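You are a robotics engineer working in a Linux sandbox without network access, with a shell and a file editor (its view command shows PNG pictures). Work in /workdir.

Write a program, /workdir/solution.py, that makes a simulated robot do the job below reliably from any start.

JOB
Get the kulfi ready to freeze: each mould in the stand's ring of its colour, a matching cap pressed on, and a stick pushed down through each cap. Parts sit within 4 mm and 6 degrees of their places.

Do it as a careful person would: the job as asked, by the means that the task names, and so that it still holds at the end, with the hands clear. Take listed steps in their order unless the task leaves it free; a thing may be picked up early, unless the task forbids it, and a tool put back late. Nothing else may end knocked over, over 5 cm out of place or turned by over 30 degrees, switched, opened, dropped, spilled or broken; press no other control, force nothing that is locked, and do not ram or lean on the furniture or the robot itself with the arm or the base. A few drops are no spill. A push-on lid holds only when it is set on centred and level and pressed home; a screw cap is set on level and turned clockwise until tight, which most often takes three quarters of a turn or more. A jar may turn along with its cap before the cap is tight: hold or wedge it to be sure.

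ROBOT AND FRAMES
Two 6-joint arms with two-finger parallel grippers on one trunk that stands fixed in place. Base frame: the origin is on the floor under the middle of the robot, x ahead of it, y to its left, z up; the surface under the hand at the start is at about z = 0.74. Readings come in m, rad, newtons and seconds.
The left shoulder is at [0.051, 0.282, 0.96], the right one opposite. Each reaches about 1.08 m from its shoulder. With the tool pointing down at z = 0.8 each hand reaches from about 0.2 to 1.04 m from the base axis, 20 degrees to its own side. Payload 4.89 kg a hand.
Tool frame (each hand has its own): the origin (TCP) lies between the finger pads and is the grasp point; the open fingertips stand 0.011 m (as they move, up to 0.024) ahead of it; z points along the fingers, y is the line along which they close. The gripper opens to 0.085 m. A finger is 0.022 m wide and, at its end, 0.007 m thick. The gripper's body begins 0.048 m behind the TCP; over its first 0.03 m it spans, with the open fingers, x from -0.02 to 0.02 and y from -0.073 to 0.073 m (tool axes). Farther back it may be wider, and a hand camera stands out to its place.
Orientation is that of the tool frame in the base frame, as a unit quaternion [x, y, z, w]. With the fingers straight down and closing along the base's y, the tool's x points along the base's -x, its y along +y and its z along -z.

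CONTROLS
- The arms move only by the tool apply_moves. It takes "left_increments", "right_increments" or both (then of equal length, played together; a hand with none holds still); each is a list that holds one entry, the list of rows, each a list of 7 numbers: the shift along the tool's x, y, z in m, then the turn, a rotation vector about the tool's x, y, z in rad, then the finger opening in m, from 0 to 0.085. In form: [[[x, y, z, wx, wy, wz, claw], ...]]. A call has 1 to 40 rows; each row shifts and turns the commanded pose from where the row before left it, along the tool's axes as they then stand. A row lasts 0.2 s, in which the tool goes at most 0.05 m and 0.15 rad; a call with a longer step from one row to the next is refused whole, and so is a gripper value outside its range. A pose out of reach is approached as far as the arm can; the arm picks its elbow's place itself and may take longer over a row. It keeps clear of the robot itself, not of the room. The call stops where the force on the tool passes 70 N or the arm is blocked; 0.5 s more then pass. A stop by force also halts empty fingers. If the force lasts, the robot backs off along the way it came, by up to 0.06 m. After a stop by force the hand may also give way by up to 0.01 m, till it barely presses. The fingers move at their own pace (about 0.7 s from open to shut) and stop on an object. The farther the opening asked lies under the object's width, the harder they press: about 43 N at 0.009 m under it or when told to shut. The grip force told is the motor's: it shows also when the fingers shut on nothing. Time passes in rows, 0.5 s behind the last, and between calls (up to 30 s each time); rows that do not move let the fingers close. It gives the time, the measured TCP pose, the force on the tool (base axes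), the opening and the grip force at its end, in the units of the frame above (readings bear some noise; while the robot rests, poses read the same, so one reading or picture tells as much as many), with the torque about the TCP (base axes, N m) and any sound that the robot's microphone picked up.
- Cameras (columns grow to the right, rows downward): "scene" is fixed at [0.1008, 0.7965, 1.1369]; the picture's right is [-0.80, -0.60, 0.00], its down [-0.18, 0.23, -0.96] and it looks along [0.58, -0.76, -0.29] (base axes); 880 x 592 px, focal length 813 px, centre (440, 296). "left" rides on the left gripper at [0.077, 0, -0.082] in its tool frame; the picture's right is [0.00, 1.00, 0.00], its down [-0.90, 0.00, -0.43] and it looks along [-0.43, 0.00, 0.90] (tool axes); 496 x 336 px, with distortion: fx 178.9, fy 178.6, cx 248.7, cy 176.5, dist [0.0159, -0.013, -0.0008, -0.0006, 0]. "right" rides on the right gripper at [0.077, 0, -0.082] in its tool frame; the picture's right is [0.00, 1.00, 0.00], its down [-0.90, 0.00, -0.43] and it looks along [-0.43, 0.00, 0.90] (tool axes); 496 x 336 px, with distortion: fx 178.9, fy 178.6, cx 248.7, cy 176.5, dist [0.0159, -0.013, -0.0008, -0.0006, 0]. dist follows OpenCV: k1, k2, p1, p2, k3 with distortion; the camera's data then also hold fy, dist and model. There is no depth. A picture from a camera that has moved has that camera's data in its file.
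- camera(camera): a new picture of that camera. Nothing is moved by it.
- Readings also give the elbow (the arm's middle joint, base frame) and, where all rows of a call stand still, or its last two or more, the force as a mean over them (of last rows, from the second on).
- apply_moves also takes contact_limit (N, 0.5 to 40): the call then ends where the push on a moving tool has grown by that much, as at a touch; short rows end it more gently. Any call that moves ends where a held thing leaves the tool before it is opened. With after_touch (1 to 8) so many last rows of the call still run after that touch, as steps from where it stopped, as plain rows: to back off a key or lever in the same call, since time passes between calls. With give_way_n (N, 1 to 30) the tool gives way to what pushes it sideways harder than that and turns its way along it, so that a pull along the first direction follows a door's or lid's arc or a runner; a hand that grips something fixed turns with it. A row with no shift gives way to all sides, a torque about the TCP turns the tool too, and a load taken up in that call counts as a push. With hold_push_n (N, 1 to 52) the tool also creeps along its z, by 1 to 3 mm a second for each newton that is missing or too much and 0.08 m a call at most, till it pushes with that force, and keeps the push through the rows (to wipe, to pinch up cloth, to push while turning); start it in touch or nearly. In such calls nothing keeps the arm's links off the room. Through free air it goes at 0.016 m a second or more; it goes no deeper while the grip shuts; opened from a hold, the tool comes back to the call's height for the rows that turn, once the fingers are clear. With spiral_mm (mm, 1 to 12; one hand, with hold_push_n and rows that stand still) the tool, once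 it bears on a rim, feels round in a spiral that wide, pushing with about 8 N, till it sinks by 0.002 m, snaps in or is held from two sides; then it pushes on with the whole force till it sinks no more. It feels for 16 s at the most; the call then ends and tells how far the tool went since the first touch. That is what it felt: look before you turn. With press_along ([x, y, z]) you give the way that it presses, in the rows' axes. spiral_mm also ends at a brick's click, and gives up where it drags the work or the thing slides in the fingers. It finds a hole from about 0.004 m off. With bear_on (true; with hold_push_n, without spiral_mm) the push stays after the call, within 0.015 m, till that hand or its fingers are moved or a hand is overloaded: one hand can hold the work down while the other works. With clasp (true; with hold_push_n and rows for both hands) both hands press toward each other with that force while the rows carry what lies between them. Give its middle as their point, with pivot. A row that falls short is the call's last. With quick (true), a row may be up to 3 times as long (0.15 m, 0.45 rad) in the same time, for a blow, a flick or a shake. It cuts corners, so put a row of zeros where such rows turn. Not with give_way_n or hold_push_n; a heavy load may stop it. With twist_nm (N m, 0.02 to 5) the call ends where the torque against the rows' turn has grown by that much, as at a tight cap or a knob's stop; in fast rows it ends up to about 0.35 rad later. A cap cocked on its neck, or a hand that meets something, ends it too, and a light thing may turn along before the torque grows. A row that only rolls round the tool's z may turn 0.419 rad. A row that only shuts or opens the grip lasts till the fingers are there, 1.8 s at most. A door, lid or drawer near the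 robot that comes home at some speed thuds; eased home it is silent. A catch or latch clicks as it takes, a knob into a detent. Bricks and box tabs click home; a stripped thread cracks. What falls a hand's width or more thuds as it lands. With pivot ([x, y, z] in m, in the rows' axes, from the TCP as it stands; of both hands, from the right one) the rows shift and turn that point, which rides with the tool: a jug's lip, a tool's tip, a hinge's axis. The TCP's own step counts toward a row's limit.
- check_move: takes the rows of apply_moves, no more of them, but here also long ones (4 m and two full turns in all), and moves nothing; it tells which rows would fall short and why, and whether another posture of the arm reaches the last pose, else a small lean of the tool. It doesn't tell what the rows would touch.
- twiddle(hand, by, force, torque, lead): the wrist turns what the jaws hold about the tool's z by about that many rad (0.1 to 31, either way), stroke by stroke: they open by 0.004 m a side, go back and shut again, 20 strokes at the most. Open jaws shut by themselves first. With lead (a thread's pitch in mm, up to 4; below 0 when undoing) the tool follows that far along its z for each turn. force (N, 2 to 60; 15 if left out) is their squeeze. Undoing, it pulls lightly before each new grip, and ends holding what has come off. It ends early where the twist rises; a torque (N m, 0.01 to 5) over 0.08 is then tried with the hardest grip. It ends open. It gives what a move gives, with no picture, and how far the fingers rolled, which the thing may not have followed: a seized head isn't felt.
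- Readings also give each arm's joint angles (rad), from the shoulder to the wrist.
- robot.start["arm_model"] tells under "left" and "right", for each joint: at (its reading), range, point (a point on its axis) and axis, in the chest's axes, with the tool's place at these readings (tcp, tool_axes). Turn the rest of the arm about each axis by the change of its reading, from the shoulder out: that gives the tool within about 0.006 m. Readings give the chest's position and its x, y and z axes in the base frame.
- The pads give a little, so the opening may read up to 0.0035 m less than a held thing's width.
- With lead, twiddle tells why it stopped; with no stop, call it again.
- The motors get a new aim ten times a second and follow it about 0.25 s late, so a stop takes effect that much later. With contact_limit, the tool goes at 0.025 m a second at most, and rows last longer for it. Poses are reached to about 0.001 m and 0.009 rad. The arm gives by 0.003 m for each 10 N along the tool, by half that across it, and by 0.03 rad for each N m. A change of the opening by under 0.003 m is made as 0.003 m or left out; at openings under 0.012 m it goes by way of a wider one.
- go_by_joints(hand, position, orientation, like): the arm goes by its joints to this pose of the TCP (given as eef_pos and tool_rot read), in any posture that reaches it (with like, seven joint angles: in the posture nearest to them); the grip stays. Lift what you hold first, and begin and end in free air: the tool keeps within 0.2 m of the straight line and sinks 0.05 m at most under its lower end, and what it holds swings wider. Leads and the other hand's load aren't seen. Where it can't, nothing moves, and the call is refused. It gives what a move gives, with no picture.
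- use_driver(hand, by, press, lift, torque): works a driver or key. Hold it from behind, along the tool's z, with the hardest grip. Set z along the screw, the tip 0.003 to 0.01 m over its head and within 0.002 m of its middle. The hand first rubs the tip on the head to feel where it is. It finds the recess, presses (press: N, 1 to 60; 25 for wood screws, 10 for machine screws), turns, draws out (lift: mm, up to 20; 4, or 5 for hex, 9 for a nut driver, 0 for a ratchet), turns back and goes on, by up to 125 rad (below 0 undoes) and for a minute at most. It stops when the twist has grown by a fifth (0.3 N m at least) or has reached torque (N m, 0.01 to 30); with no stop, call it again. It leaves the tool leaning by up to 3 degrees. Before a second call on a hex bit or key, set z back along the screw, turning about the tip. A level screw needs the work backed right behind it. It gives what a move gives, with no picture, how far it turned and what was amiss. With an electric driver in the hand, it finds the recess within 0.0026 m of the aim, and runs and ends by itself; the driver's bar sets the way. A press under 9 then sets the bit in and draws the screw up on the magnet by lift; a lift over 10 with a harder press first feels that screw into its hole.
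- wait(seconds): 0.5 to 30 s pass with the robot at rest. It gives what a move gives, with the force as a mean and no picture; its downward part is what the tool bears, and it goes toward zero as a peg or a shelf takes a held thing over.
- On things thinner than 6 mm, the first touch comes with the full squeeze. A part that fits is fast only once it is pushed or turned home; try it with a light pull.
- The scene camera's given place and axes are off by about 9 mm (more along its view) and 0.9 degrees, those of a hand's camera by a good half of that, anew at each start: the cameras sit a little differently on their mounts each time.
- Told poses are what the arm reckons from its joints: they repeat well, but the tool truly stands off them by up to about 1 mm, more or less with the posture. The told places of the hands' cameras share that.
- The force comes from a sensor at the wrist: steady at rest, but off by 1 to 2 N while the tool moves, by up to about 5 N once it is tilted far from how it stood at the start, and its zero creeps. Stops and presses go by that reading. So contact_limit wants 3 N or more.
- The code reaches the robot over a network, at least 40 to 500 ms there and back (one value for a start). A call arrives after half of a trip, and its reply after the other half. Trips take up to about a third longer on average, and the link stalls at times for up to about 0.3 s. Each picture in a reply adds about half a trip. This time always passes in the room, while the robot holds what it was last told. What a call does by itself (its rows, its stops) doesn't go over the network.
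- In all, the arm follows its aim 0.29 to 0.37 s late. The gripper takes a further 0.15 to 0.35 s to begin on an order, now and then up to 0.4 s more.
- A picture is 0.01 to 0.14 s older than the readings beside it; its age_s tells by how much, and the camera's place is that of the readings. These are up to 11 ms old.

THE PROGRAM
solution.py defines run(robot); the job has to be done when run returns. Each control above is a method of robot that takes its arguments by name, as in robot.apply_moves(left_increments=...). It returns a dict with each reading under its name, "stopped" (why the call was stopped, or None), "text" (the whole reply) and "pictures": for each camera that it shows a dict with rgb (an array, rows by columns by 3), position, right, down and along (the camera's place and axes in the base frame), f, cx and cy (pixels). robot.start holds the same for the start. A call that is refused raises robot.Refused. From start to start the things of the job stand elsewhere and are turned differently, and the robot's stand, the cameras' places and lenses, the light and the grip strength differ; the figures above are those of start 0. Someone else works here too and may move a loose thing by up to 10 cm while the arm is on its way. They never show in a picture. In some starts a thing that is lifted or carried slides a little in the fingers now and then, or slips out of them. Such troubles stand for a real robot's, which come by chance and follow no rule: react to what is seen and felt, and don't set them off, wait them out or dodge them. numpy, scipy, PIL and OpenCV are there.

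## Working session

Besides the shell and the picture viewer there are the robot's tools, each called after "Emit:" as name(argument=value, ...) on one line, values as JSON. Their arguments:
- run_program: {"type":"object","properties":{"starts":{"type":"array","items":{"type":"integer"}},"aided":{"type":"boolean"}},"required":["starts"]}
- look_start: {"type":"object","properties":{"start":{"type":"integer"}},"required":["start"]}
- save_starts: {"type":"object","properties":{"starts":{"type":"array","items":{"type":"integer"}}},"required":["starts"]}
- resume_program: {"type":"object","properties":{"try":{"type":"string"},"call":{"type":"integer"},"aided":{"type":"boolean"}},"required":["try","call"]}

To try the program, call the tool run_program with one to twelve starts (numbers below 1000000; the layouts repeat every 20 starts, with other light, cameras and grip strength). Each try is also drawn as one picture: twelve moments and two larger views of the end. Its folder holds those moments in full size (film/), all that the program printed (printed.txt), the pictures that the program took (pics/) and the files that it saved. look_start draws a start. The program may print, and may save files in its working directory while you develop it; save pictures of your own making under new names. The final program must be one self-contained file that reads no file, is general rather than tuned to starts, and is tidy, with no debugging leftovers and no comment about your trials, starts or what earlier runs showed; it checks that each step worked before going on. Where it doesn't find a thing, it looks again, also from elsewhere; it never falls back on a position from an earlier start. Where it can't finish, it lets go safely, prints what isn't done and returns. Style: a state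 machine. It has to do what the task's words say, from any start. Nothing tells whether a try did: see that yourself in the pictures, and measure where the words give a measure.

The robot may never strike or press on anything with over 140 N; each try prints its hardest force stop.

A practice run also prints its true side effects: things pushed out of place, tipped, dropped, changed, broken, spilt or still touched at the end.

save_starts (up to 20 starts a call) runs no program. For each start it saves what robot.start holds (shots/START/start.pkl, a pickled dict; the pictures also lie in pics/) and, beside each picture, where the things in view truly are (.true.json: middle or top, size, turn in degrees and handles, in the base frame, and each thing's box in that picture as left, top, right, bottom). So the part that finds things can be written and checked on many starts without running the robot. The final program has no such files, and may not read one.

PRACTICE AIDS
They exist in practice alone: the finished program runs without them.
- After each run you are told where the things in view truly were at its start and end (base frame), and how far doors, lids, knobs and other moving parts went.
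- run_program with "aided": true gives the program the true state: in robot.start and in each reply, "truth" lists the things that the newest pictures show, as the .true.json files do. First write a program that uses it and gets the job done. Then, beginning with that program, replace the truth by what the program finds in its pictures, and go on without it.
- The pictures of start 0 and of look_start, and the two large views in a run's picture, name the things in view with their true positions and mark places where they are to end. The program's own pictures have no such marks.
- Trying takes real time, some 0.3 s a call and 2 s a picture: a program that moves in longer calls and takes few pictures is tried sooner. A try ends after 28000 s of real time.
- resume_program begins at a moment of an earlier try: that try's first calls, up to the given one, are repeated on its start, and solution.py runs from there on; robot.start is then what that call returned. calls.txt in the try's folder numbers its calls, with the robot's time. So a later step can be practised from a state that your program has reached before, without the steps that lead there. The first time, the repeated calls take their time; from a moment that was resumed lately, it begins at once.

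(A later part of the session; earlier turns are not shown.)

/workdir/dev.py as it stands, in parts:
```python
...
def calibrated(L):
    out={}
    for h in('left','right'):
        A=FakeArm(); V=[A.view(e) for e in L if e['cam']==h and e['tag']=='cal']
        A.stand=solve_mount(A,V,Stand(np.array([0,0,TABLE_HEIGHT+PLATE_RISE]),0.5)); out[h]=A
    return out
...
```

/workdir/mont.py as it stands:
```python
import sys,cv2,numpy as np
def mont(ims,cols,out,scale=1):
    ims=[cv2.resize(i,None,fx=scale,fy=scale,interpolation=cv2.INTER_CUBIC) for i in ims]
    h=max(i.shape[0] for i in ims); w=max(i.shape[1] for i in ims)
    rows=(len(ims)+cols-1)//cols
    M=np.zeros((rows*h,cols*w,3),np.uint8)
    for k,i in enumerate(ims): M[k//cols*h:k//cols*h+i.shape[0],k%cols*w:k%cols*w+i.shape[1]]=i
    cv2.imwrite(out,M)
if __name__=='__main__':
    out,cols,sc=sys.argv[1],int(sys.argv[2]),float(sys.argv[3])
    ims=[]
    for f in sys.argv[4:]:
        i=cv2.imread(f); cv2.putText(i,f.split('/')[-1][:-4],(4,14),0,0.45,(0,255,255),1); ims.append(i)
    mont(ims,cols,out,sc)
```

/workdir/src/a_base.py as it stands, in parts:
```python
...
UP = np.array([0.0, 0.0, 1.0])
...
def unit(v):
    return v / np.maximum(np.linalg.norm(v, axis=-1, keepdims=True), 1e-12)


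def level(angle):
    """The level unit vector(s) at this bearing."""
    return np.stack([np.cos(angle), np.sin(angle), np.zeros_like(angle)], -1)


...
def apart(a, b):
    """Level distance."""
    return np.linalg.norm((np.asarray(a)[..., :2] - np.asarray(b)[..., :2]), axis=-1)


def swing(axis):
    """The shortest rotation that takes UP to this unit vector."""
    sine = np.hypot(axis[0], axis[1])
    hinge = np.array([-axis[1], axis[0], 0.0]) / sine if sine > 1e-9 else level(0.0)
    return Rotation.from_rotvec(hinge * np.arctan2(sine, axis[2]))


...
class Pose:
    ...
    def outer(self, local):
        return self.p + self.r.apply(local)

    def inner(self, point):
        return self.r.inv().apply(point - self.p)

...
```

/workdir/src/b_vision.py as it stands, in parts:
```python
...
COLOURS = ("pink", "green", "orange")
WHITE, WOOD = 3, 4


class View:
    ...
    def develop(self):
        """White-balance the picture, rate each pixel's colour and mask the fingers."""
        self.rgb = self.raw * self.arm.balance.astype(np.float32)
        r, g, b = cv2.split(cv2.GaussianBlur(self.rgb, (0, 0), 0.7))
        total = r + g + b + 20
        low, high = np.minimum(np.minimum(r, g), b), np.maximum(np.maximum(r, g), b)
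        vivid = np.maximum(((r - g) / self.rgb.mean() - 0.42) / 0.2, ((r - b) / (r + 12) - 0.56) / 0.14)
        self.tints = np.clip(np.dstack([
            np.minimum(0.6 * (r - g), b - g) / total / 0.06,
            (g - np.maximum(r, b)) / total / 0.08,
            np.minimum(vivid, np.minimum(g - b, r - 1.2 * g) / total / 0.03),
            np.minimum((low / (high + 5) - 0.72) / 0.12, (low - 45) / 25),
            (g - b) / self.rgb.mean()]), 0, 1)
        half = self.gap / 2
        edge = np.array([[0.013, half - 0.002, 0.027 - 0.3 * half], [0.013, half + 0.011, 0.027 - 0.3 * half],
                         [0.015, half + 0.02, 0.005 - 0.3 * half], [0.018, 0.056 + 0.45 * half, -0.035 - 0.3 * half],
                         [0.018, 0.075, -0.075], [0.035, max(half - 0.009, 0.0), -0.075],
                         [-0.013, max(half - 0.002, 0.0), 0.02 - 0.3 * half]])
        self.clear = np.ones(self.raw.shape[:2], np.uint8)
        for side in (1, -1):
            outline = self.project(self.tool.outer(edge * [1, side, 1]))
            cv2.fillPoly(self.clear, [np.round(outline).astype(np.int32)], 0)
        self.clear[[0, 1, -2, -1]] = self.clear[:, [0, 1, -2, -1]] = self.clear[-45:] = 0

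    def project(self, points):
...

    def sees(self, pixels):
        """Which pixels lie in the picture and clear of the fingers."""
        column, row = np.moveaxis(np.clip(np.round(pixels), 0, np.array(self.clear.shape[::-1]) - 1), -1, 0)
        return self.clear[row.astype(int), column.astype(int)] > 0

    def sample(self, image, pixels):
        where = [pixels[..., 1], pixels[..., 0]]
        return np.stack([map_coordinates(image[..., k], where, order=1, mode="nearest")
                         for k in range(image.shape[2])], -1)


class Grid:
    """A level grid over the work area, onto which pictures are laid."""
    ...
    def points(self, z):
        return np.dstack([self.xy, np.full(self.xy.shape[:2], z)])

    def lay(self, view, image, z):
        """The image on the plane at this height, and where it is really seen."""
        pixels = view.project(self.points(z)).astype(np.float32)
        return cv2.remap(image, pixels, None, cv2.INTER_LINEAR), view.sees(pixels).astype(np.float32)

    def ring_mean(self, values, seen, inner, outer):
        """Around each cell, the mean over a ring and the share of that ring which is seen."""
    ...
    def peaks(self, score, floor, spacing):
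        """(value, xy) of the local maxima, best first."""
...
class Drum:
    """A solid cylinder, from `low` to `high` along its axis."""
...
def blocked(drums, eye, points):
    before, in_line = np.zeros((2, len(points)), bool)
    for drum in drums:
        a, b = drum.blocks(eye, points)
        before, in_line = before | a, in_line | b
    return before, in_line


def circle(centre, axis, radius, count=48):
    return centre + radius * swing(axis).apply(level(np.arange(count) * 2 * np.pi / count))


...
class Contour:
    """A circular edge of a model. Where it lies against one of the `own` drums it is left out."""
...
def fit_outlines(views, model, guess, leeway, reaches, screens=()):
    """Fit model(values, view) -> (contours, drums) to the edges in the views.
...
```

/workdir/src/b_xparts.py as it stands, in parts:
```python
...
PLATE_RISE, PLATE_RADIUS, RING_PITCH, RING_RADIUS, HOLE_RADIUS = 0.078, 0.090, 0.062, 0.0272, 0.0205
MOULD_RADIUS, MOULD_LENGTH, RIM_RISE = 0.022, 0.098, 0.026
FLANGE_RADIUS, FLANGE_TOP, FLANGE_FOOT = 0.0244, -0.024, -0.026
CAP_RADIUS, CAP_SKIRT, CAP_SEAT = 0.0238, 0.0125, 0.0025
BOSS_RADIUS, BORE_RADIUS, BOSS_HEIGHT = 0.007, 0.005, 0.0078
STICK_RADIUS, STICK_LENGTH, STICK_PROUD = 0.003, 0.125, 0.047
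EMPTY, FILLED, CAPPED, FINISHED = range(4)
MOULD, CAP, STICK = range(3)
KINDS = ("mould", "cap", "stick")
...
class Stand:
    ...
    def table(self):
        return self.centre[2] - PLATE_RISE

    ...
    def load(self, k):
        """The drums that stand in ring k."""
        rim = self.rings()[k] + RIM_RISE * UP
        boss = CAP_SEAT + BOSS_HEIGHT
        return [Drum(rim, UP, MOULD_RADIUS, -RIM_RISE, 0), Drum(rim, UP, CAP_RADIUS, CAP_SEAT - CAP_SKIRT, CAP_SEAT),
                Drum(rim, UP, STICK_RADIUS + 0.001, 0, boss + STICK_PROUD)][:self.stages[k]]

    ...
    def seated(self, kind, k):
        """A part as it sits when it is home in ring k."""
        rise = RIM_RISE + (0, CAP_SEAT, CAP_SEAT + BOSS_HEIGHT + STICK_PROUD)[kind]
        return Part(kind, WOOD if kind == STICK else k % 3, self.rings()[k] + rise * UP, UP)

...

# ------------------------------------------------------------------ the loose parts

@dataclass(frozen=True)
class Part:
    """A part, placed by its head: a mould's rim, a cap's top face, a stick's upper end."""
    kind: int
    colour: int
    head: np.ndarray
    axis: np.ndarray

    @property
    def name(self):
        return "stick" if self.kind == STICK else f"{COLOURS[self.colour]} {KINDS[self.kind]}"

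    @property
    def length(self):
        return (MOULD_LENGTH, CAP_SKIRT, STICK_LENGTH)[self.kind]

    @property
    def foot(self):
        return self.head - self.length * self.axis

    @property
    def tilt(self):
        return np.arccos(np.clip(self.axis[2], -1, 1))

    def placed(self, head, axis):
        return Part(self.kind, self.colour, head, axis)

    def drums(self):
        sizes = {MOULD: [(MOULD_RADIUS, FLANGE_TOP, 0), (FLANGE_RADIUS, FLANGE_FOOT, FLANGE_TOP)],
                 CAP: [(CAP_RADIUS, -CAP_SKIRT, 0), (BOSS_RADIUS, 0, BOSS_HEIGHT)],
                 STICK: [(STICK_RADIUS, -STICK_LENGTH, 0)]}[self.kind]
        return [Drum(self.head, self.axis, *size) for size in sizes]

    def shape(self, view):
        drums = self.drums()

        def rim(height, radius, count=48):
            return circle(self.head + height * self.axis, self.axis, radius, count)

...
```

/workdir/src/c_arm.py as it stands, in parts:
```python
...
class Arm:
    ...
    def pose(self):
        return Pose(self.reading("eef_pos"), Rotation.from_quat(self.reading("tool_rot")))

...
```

```bash
cd /workdir; python3 - <<'E'
s=open('src/b_vision.py').read()
s=s.replace("WHITE, WOOD = 3, 4\n","WHITE, WOOD = 3, 4\n")
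s=s.replace("""            (g - b) / self.rgb.mean()]), 0, 1)
""","""            ((g - b) / self.rgb.mean() - 0.25) / 0.15]), 0, 1)
        self.tints[..., WOOD] *= 1 - self.tints[..., :3].max(-1)
        self.straw = (2 * g - r - b) / total / 0.03
""")
open('src/b_vision.py','w').write(s)
s=open('src/b_xparts.py').read()
a=s.index("# ------------------------------------------------------------------ the loose parts")
s=s[:a]+'''# ------------------------------------------------------------------ the loose parts

@dataclass(frozen=True, eq=False)
class Part:
    """A part, placed by its head: a mould's rim, a cap's top face, a stick's upper end."""
    kind: int
    colour: int
    head: np.ndarray
    axis: np.ndarray

    @property
    def name(self):
        return "stick" if self.kind == STICK else f"{COLOURS[self.colour]} {KINDS[self.kind]}"

    @property
    def foot(self):
        return self.head - (MOULD_LENGTH, CAP_SKIRT, STICK_LENGTH)[self.kind] * self.axis

    @property
    def tilt(self):
        return np.arccos(np.clip(self.axis[2], -1, 1))

    def placed(self, head, axis):
        return Part(self.kind, self.colour, head, axis)

    def held_at(self, pose):
        """From the base frame to the frame of a tool at this pose."""
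        return self.placed(pose.inner(self.head), pose.r.inv().apply(self.axis))

    def carried_to(self, pose):
        """From the frame of a tool at this pose to the base frame."""
        return self.placed(pose.outer(self.head), pose.r.apply(self.axis))

    def drums(self):
        sizes = {MOULD: [(MOULD_RADIUS - 0.0005, FLANGE_TOP, 0), (FLANGE_RADIUS, FLANGE_FOOT, FLANGE_TOP)],
                 CAP: [(CAP_RADIUS, -CAP_SKIRT, 0), (BOSS_RADIUS, 0, BOSS_HEIGHT)],
                 STICK: [(STICK_RADIUS, -STICK_LENGTH, 0)]}[self.kind]
        return [Drum(self.head, self.axis, *size) for size in sizes]

    def screens(self):
        """The drums by which the part hides other things, with some margin."""
        taper = [Drum(self.head, self.axis, 0.014, -MOULD_LENGTH, 0)] if self.kind == MOULD else []
        return [Drum(d.origin, d.axis, d.radius + 0.003, d.low - 0.003, d.high) for d in self.drums() + taper]

    def shape(self, backdrop=()):
        """The outline of a mould or cap, save where it lies against a backdrop of its own colour."""
        drums = self.drums()
        body, own = drums[0], [*drums, *backdrop]
        edges = [(0, body.radius)]
        edges += [(FLANGE_TOP, FLANGE_RADIUS), (FLANGE_FOOT, FLANGE_RADIUS)] if self.kind == MOULD else [(body.low, body.radius)]
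        contours = [Contour(circle(self.head + h * self.axis, self.axis, r), self.colour, own) for h, r in edges]
        if self.kind == CAP:
            contours.append(Contour(circle(self.head + BOSS_HEIGHT * self.axis, self.axis, BORE_RADIUS, 24)))
        return contours, drums


def fit_part(views, part, shift, tilt, reaches, screens=(), backdrop=()):
    """A mould or cap fitted to the views; it may lie about `shift` (x, y, z) and `tilt` from the guess."""
    frame = swing(part.axis)

    def placed(values):
        return part.placed(values[:3], frame.apply(unit(np.array([*values[3:], 1.0]))))

    fit = fit_outlines(views, lambda values, _: placed(values).shape(backdrop), [*part.head, 0, 0],
                       np.array([*shift, tilt, tilt]), reaches, screens)
    return placed(fit.values), fit


def lay_beside(stand, view, grid, z):
    """A view's tints on the grid, leaving out what the stand hides."""
    tints, seen = grid.lay(view, view.tints[..., :4], z)
    hidden = blocked(stand.screens(), view.place, grid.points(z).reshape(-1, 3))[0]
    return tints, seen * ~hidden.reshape(seen.shape)


def find_discs(views, kind, stand):
    """The loose moulds or caps that the views may show, as (support, part), likeliest first."""
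    grid = Grid()
    head, middle = stand.table + np.array([(PLATE_RISE + RIM_RISE, 0.092), (0.019, 0.013)][kind])
    total, weight = 0.0, 0.0
    for view in views:
        tints, seen = lay_beside(stand, view, grid, middle)
        inside, share = grid.ring_mean(tints, seen, 0, 0.024)
        around = grid.ring_mean(tints, seen, 0.036, 0.044)[0]
        total += (inside - 0.7 * around - 0.7 * around[..., WHITE:]) * share[..., None] ** 2
        weight += share[..., None] ** 2
    score = total / np.maximum(weight, 0.8) * (apart(grid.xy, stand.centre) > PLATE_RADIUS)[..., None]
    found = []
    for colour in range(3):
        for _, xy in grid.peaks(score[..., colour], 0.22, 0.03)[:8]:
            part, fit = fit_part(views, Part(kind, colour, np.array([*xy, head]), UP), (0.005, 0.005, 0.003),
                                 (0.01, 0.05)[kind], (5, 4, 3, 2, 1.5), stand.screens())
            found.append((fit.support * min(1.0, fit.count / 150), part))
    kept = []
    for support, part in sorted(found, key=lambda entry: -entry[0]):
        if support > 0.33 and all(apart(part.head, other.head) > 0.025 for _, other in kept):
            kept.append((support, part))
    return kept


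def stick_scores(views, grid, head, length, bed=None):
    """How much each cell looks like an upright stick that ends at `head`, standing in wood at `bed`."""
    total, weight = 0.0, 0.0
    for view in views:
        side = 0.0065 * unit(np.cross(UP, grid.points(0) - view.place))
        ridges, shown = [], []
        for drop in (-0.016, -0.008, *np.linspace(0.002, length, 8)):
            pixels = [view.project(grid.points(head - drop) + k * side).astype(np.float32) for k in (-1, 0, 1)]
            left, middle, right = (cv2.remap(view.straw, p, None, cv2.INTER_LINEAR) for p in pixels)
            ridges.append(np.tanh(middle - np.maximum(left, right)).clip(-0.3))
            shown.append(view.sees(pixels[1]))
        score = (np.mean(ridges[2:], 0) - 0.6 * np.mean(ridges[:2], 0).clip(0)).clip(0)
        if bed is not None:
            score *= grid.ring_mean(*grid.lay(view, view.tints[..., WOOD:], bed), 0.005, 0.011)[0][..., 0]
        oblique = np.clip(apart(grid.xy, view.place) / (view.place[2] - head) / 0.3, 0, 1) * np.all(shown, 0)
        total, weight = total + oblique * np.sqrt(score), weight + oblique
    return (total / np.maximum(weight, min(len(views), 2))).astype(np.float32)


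def find_sticks(views, stand):
    """The sticks that stand in a row in their holder, as (score, part), likeliest first."""
    grid, head = Grid(pitch=0.002), stand.table + HOLDER_FLOOR + STICK_LENGTH
    score = stick_scores(views, grid, head, 0.065, stand.table + HOLDER_TOP)
    score *= apart(grid.xy, stand.centre) > PLATE_RADIUS
    votes = cv2.dilate(score, np.ones((3, 3))) ** 4
    best, slots = 0.0, []
    for angle in np.radians(np.arange(0, 180, 1.5)):
        steps = np.round(np.outer(np.arange(6) - 2.5, level(angle)[:2]) * HOLDER_PITCH / grid.pitch).astype(int)
        row = sum(np.roll(votes, -step, (0, 1)) for step in steps)
        if row.max() > best:
            best, slots = row.max(), grid.xy[np.unravel_index(row.argmax(), row.shape)] + steps * grid.pitch
    found = [peak for slot in slots for peak in grid.peaks(score * (apart(grid.xy, slot) < 0.005), 0.4, 0.02)]
    return [(value, Part(STICK, None, np.array([*xy, head]), UP)) for value, xy in sorted(found, key=lambda p: -p[0])]


def refine_stick(views, stick, length):
    """An upright stick measured again near where it is thought to be, and its score."""
    grid = Grid(stick.head[:2] - 0.012, stick.head[:2] + 0.012, 0.0005)
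    score = stick_scores(views, grid, stick.head[2], length)
    weight = (score - 0.85 * score.max()).clip(0) + 1e-12
    xy = (grid.xy * weight[..., None]).sum((0, 1)) / weight.sum()
    return stick.placed(np.array([*xy, stick.head[2]]), UP), float(score.max())


def held_tip(view, stick):
    """Where a held stick's tip is, seen against the white plate and at the depth expected, or None."""
    tip, shaft = view.project(np.array([stick.foot, stick.foot + 0.02 * stick.axis]))
    along = unit(tip - shaft)
    across = along[::-1] * [1, -1]
    rows, columns = np.arange(-20, 16, 0.25), np.arange(-9, 9.01, 0.25)
    blue = view.sample(view.rgb[..., 2:], tip + rows[:, None, None] * along + columns[:, None] * across)[..., 0]
    gap = int(round(4 * STICK_RADIUS * view.focal[0] / np.linalg.norm(stick.foot - view.place))) + 6
    smooth = gaussian_filter1d(blue, 3, axis=1, mode="nearest")
    shade = np.minimum(smooth[:, :-2 * gap], smooth[:, 2 * gap:]) - smooth[:, gap:-gap]
    total = np.cumsum(shade, 0)
    end = 2 * total[32:-16] - total[16:-32] - total[48:] + 0.25 * (total[16:-32] - total[:-48])
    row, column = np.unravel_index(end.argmax(), end.shape)
    row, column = row + 32, column + gap
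    if end.max() < 16 * 0.15 * blue.max():
        return None
    slope = gaussian_filter1d(blue[row - 28:row - 8].mean(0), 2, order=1, mode="nearest")
    sides = [steepest(sign * slope, columns, column + sign * (gap - 6)) for sign in (-1, 1)]
    middle = blue[:, abs(columns - np.mean(sides)) <= 1].mean(1)
    last = steepest(gaussian_filter1d(middle, 2, order=1, mode="nearest"), rows, row)
    lean = unit(stick.foot - view.place) @ stick.axis
    round_off = (gap - 6) / 4 * abs(lean)
    pixel = tip + (last - round_off) * along + np.mean(sides) * across
    sight = view.sight(pixel)
    return view.place + sight * ((stick.foot - view.place) @ stick.axis) / (sight @ stick.axis)


def steepest(slope, places, near):
    """The middle of the slope's peak close to an index."""
    window = slice(max(near - 8, 0), near + 9)
    weight = (slope[window] - 0.5 * slope[window].max()).clip(0) + 1e-12
    return weight @ places[window] / weight.sum()


def find_card(views, stand):
    """Columns (x, y, radius, top) that fill the space under white things leaning back from the table."""
    grid = Grid(pitch=0.005)
    layers = [lay_beside(stand, view, grid, stand.table) for view in views]
    seen = np.array([layer[1] for layer in layers]) > 0
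    white = np.where(seen, [layer[0][..., WHITE] for layer in layers], 1).min(0) > 0.5
    white &= (seen.sum(0) > 1) & (grid.xy[..., 0] > stand.centre[0]) & (apart(grid.xy, stand.centre) > PLATE_RADIUS)
    white = cv2.morphologyEx(white.astype(np.uint8), cv2.MORPH_CLOSE, np.ones((5, 5)))
    white = cv2.morphologyEx(white, cv2.MORPH_OPEN, np.ones((5, 5)))
    columns = []
    for j in range(0, white.shape[1], 3):
        if white[:, j].any():
            x, y = grid.xy[white[:, j].argmax(), j]
            columns += [(x + 0.01 + 0.45 * rise, y, 0.01, stand.table + rise + 0.02) for rise in np.arange(0, 0.25, 0.03)]
    return columns
'''
s=s.replace("STICK_RADIUS, STICK_LENGTH, STICK_PROUD = 0.003, 0.125, 0.047\n","STICK_RADIUS, STICK_LENGTH, STICK_PROUD = 0.003, 0.125, 0.047\nHOLDER_FLOOR, HOLDER_TOP, HOLDER_PITCH = 0.008, 0.038, 0.036\n")
s=s.replace("WOOD if kind == STICK else k % 3","None if kind == STICK else k % 3")
open('src/b_xparts.py','w').write(s)
s=open('src/b_vision.py').read()
s=s.replace('''    def sees(self, pixels):''','''    def sight(self, pixel):
        """The direction in which a pixel looks."""
        matrix = np.array([[self.focal[0], 0, self.centre[0]], [0, self.focal[1], self.centre[1]], [0, 0, 1]])
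        return unit(self.axes @ [*cv2.undistortPoints(np.reshape(pixel, (1, 1, 2)), matrix, self.dist).ravel(), 1])

    def sees(self, pixels):''')
open('src/b_vision.py','w').write(s)
E
cat > t4.py <<'E'
from dev import *
import time
for s in sys.argv[1:]:
    L=load(s); C=calibrated(L); st=C['left'].stand
    V=[C[e['cam']].view(e) for e in L if e['tag'][:3]=='sur']; T=sum((v.e['truth'] for v in V),[])
    def err(p):
        c=np.array([t['centre'] for t in T if t['name'].endswith('kulfi '+KINDS[p.kind])]); d=c[np.argmin(apart(c,p.head))]-p.head
        return '%.1f'%(np.hypot(*d[:2])*1000)
    for kind,W in((MOULD,V[:4]),(CAP,V[4:])):
        t=time.time(); P=find_discs(W,kind,st); print(s,round(time.time()-t,1),' '.join('%s:%.2f/%s'%(p.name[0],v,err(p)) for v,p in P))
    t=time.time(); P=find_sticks(V[4:],st); print(s,round(time.time()-t,1),' '.join('%.2f/%s'%(v,err(p)) for v,p in P))
    W=[C[e['cam']].view(e) for e in L if e['tag']=='stick']
    print('   ',' '.join('%.2f/%s'%(v,err(p)) for p,v in [refine_stick(W,p,.065) for _,p in P]))
    c=np.array(find_card(V[4:],st))[::9]; print('   card',[(round(x,2),round(y,2)) for x,y in c[::3,:2].tolist()])
E
python3 t4.py 105 111 116
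```

```text
105 1.5 p:0.79/1.2 o:0.72/1.2 g:0.71/0.4 o:0.71/1.3 g:0.67/0.5 p:0.62/1.0
105 1.6 g:0.92/133.0 o:0.82/106.1 p:0.80/132.8 o:0.79/0.5 p:0.69/0.9 o:0.34/539.5Traceback (most recent call last):
  File "/workdir/t4.py", line 11, in <module>
    t=time.time(); P=find_sticks(V[4:],st); print(s,round(time.time()-t,1),' '.join('%.2f/%s'%(v,err(p)) for v,p in P))
                     ~~~~~~~~~~~^^^^^^^^^^
  File "<string>", line 541, in find_sticks
  File "<string>", line 532, in stick_scores
  File "<string>", line 177, in ring_mean
ValueError: operands could not be broadcast together with shapes (390,725) (390,725,1) 
```

```bash
cd /workdir; ls; ls src; wc -l src/*; cat src/a_base.py src/b_vision.py
```

```text
dev.py
dump.py
exp_collect.py
g1.py
g2.py
lib0.py
mont.py
pics
runs
shots
solution.py
src
start0
t1.py
t2.py
t3.py
t4.py
t5.py
vis0.py
a_base.py
b_vision.py
b_xparts.py
c_arm.py
   74 src/a_base.py
  228 src/b_vision.py
  309 src/b_xparts.py
   94 src/c_arm.py
  705 total
"""Kulfi set: moulds into their rings, caps pressed on, sticks pushed through the caps."""
from dataclasses import dataclass, field

import cv2
import numpy as np
from scipy.ndimage import gaussian_filter1d, map_coordinates
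from scipy.optimize import least_squares
from scipy.spatial.transform import Rotation

UP = np.array([0.0, 0.0, 1.0])
DOWNWARD = Rotation.from_quat([0, 1, 0, 0])


class Setback(Exception):
    """A step did not work; the state machine may try it again."""


# ------------------------------------------------------------------ geometry

def unit(v):
    return v / np.maximum(np.linalg.norm(v, axis=-1, keepdims=True), 1e-12)


def level(angle):
    """The level unit vector(s) at this bearing."""
    return np.stack([np.cos(angle), np.sin(angle), np.zeros_like(angle)], -1)


def bearing(v):
    return np.arctan2(v[1], v[0])


def wrap(angle):
    return (angle + np.pi) % (2 * np.pi) - np.pi


def apart(a, b):
    """Level distance."""
    return np.linalg.norm((np.asarray(a)[..., :2] - np.asarray(b)[..., :2]), axis=-1)


def swing(axis):
    """The shortest rotation that takes UP to this unit vector."""
    sine = np.hypot(axis[0], axis[1])
    hinge = np.array([-axis[1], axis[0], 0.0]) / sine if sine > 1e-9 else level(0.0)
    return Rotation.from_rotvec(hinge * np.arctan2(sine, axis[2]))


def attitude(heading, lean=0.0, axis=UP):
    """The tool points down the axis, its camera faces `heading`, its fingers lean that way."""
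    return swing(axis) * Rotation.from_euler("ZY", [heading, -lean]) * DOWNWARD


@dataclass(frozen=True)
class Pose:
    p: np.ndarray
    r: Rotation

    def outer(self, local):
        return self.p + self.r.apply(local)

    def inner(self, point):
        return self.r.inv().apply(point - self.p)

    def shifted(self, by):
        return Pose(self.p + by, self.r)

    def at_height(self, z):
        return Pose(np.array([self.p[0], self.p[1], z]), self.r)

    @property
    def back(self):
        """From the fingers toward the wrist."""
        return -self.r.apply(UP)


# ------------------------------------------------------------------ pictures

COLOURS = ("pink", "green", "orange")
WHITE, WOOD = 3, 4


class View:
    """A hand camera's picture, with the camera's place corrected by its measured mount."""

    def __init__(self, picture, arm):
        self.arm, self.tool, self.gap = arm, arm.pose, float(arm.reading("grip_width"))
        self.raw = np.asarray(picture["rgb"], np.uint8)
        self.told_place = np.array(picture["position"], float)
        self.told_axes = Rotation.from_matrix(
            np.array([picture["right"], picture["down"], picture["along"]], float).T).as_matrix()
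        self.focal = np.array([picture["f"], picture.get("fy", picture["f"])], float)
        self.centre = np.array([picture["cx"], picture["cy"]], float)
        self.dist = np.array(picture.get("dist", np.zeros(5)), float)
        self.remount(arm.mount)
        self.develop()

    def remount(self, mount):
        self.place = self.told_place + self.told_axes @ mount[:3]
        self.axes = self.told_axes @ Rotation.from_rotvec(mount[3:]).as_matrix()

    def develop(self):
        """White-balance the picture, rate each pixel's colour and mask the fingers."""
        self.rgb = self.raw * self.arm.balance.astype(np.float32)
        r, g, b = cv2.split(cv2.GaussianBlur(self.rgb, (0, 0), 0.7))
        total = r + g + b + 20
        low, high = np.minimum(np.minimum(r, g), b), np.maximum(np.maximum(r, g), b)
        vivid = np.maximum(((r - g) / self.rgb.mean() - 0.42) / 0.2, ((r - b) / (r + 12) - 0.56) / 0.14)
        self.tints = np.clip(np.dstack([
            np.minimum(0.6 * (r - g), b - g) / total / 0.06,
            (g - np.maximum(r, b)) / total / 0.08,
            np.minimum(vivid, np.minimum(g - b, r - 1.2 * g) / total / 0.03),
            np.minimum((low / (high + 5) - 0.72) / 0.12, (low - 45) / 25),
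            ((g - b) / self.rgb.mean() - 0.25) / 0.15]), 0, 1)
        self.tints[..., WOOD] *= 1 - self.tints[..., :3].max(-1)
        self.straw = (2 * g - r - b) / total / 0.03
        half = self.gap / 2
        edge = np.array([[0.013, half - 0.002, 0.027 - 0.3 * half], [0.013, half + 0.011, 0.027 - 0.3 * half],
                         [0.015, half + 0.02, 0.005 - 0.3 * half], [0.018, 0.056 + 0.45 * half, -0.035 - 0.3 * half],
                         [0.018, 0.075, -0.075], [0.035, max(half - 0.009, 0.0), -0.075],
                         [-0.013, max(half - 0.002, 0.0), 0.02 - 0.3 * half]])
        self.clear = np.ones(self.raw.shape[:2], np.uint8)
        for side in (1, -1):
            outline = self.project(self.tool.outer(edge * [1, side, 1]))
            cv2.fillPoly(self.clear, [np.round(outline).astype(np.int32)], 0)
        self.clear[[0, 1, -2, -1]] = self.clear[:, [0, 1, -2, -1]] = self.clear[-45:] = 0

    def project(self, points):
        q = (points - self.place) @ self.axes
        x, y = np.moveaxis(q[..., :2] / np.maximum(q[..., 2:], 1e-3), -1, 0)
        k1, k2, p1, p2, k3 = self.dist
        rr = np.minimum(x * x + y * y, 3.5)
        gain = 1 + rr * (k1 + rr * (k2 + rr * k3))
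        bent = [x * gain + 2 * p1 * x * y + p2 * (rr + 2 * x * x),
                y * gain + 2 * p2 * x * y + p1 * (rr + 2 * y * y)]
        return np.stack(bent, -1) * self.focal + self.centre

    def sight(self, pixel):
        """The direction in which a pixel looks."""
        matrix = np.array([[self.focal[0], 0, self.centre[0]], [0, self.focal[1], self.centre[1]], [0, 0, 1]])
        return unit(self.axes @ [*cv2.undistortPoints(np.reshape(pixel, (1, 1, 2)), matrix, self.dist).ravel(), 1])

    def sees(self, pixels):
        """Which pixels lie in the picture and clear of the fingers."""
        column, row = np.moveaxis(np.clip(np.round(pixels), 0, np.array(self.clear.shape[::-1]) - 1), -1, 0)
        return self.clear[row.astype(int), column.astype(int)] > 0

    def sample(self, image, pixels):
        where = [pixels[..., 1], pixels[..., 0]]
        return np.stack([map_coordinates(image[..., k], where, order=1, mode="nearest")
                         for k in range(image.shape[2])], -1)


class Grid:
    """A level grid over the work area, onto which pictures are laid."""

    def __init__(self, low=(0.28, -0.60), high=(1.06, 0.85), pitch=0.003):
        self.pitch = pitch
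        self.xy = np.stack(np.meshgrid(np.arange(low[0], high[0], pitch), np.arange(low[1], high[1], pitch),
                                       indexing="ij"), -1)

    def points(self, z):
        return np.dstack([self.xy, np.full(self.xy.shape[:2], z)])

    def lay(self, view, image, z):
        """The image on the plane at this height, and where it is really seen."""
        pixels = view.project(self.points(z)).astype(np.float32)
        return cv2.remap(image, pixels, None, cv2.INTER_LINEAR), view.sees(pixels).astype(np.float32)

    def ring_mean(self, values, seen, inner, outer):
        """Around each cell, the mean over a ring and the share of that ring which is seen."""
        span = int(outer / self.pitch) + 1
        radius = np.hypot(*np.mgrid[-span:span + 1, -span:span + 1]) * self.pitch
        kernel = ((radius >= inner) & (radius <= outer)).astype(np.float32)
        kernel /= kernel.sum()
        share = cv2.filter2D(seen, -1, kernel, borderType=cv2.BORDER_CONSTANT)
        total = cv2.filter2D(values * seen[..., None], -1, kernel, borderType=cv2.BORDER_CONSTANT)
        return total.reshape(values.shape) / np.maximum(share, 0.3)[..., None], share

    def peaks(self, score, floor, spacing):
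        """(value, xy) of the local maxima, best first."""
        score, found = score.copy(), []
        while score.max() > floor and len(found) < 24:
            cell = np.unravel_index(score.argmax(), score.shape)
            found.append((float(score[cell]), self.xy[cell]))
            score[apart(self.xy, self.xy[cell]) < spacing] = floor
        return found


# ------------------------------------------------------------------ fitting outlines

@dataclass(frozen=True)
class Drum:
    """A solid cylinder, from `low` to `high` along its axis."""
    origin: np.ndarray
    axis: np.ndarray
    radius: float
    low: float
    high: float

    def blocks(self, eye, points, skin=0.0004):
        """Whether the drum lies before each point, and whether on its line of sight at all."""
        start, ray = eye - self.origin, points - eye
        rise, height = ray @ self.axis, start @ self.axis
        rise = np.where(abs(rise) < 1e-9, 1e-9, rise)
        ends = np.sort([(self.low + skin - height) / rise, (self.high - skin - height) / rise], axis=0)
        start, ray = start - height * self.axis, ray - rise[:, None] * self.axis
        square = np.maximum((ray * ray).sum(-1), 1e-12)
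        nearest = -(ray @ start) / square
        room = (self.radius - skin) ** 2 - (start @ start - nearest ** 2 * square)
        half = np.sqrt(np.maximum(room, 0) / square)
        enter, leave = np.maximum(ends[0], nearest - half), np.minimum(ends[1], nearest + half)
        hit = (room > 0) & (enter < leave) & (leave > 0)
        return hit & (enter < 1), hit


def blocked(drums, eye, points):
    before, in_line = np.zeros((2, len(points)), bool)
    for drum in drums:
        a, b = drum.blocks(eye, points)
        before, in_line = before | a, in_line | b
    return before, in_line


def circle(centre, axis, radius, count=48):
    return centre + radius * swing(axis).apply(level(np.arange(count) * 2 * np.pi / count))


@dataclass
class Contour:
    """A circular edge of a model. Where it lies against one of the `own` drums it is left out."""
    points: np.ndarray
    tint: int = None
    own: tuple = ()


def find_edges(view, pixels, normals, tint, reach):
    """For each pixel, how far out along its normal the edge lies, and whether there is one."""
    steps = np.arange(-reach - 1, reach + 1.01, 0.25)
    line = pixels[:, None] + steps[:, None] * normals[:, None]
    profile = np.sqrt(view.sample(view.rgb, line) + 10)
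    strength = np.linalg.norm(gaussian_filter1d(profile, 2.5, axis=1, order=1, mode="nearest"), axis=-1) * 4
    if tint is not None:
        tinted = view.sample(view.tints[..., tint:tint + 1], line)[..., 0]
        fall = -gaussian_filter1d(tinted, 4, axis=1, order=1, mode="nearest") * 4
        strength *= np.clip(fall / 0.08, 0.15, 1)
    strength, steps = strength[:, 3:-3], steps[3:-3]
    best = strength.argmax(1)
    inside = (best > 0) & (best < len(steps) - 1)
    best = best.clip(1, len(steps) - 2)
    before, peak, after = (strength[np.arange(len(best)), best + k] for k in (-1, 0, 1))
    offset = steps[best] + 0.125 * (before - after) / np.minimum(before - 2 * peak + after, -1e-9)
    return offset, inside & (peak > 0.3)


@dataclass
class Fit:
    values: np.ndarray
    support: float
    count: int


def fit_outlines(views, model, guess, leeway, reaches, screens=()):
    """Fit model(values, view) -> (contours, drums) to the edges in the views.

    `leeway` tells how far each value may plausibly lie from the guess; `screens` may hide the model."""
    values = guess = np.array(guess, float)
    support, count = 0.0, 0
    for reach in reaches:
        marks, count = [], 0
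        for view in views:
            contours, drums = model(values, view)
            for index, contour in enumerate(contours):
                pixels = view.project(contour.points)
                along = np.roll(pixels, -1, 0) - np.roll(pixels, 1, 0)
                normals = unit(along[:, ::-1] * [1, -1])
                normals *= np.sign(((pixels - pixels.mean(0)) * normals).sum())
                shown = view.sees(pixels) & ~blocked([*drums, *screens], view.place, contour.points)[0]
                shown &= ~blocked(contour.own, view.place, contour.points)[1]
                if shown.any():
                    offset, sharp = find_edges(view, pixels[shown], normals[shown], contour.tint, reach)
                    kept = np.flatnonzero(shown)[sharp]
                    marks.append((view, index, kept, pixels[kept] + offset[sharp, None] * normals[kept], normals[kept]))
                    count += int(shown.sum())
        if sum(len(mark[2]) for mark in marks) < 12:
            return Fit(values, 0.0, count)

        def misses(trial):
            shapes = {view: model(trial, view)[0] for view in views}
            return np.concatenate([((view.project(shapes[view][index].points[kept]) - edge) * normal).sum(-1)
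                                   for view, index, kept, edge, normal in marks])

        gaps = misses(values)
        slopes = np.stack([(misses(values + 1e-6 * e) - gaps) / 1e-6 for e in np.eye(len(values))], -1) * leeway
        step = np.zeros(len(values))
        for scale in np.geomspace(reach, 0.12 * reach + 0.1, 8):
            weight = 1 / (1 + ((gaps + slopes @ step) / scale) ** 2)
            step = np.linalg.solve((slopes.T * weight) @ slopes + np.eye(len(step)),
                                   -(slopes.T * weight) @ gaps - (values - guess) / leeway)
        values = values + step * leeway
        support = float((abs(gaps + slopes @ step) < 0.7).sum() / count)
    return Fit(values, support, count)
```

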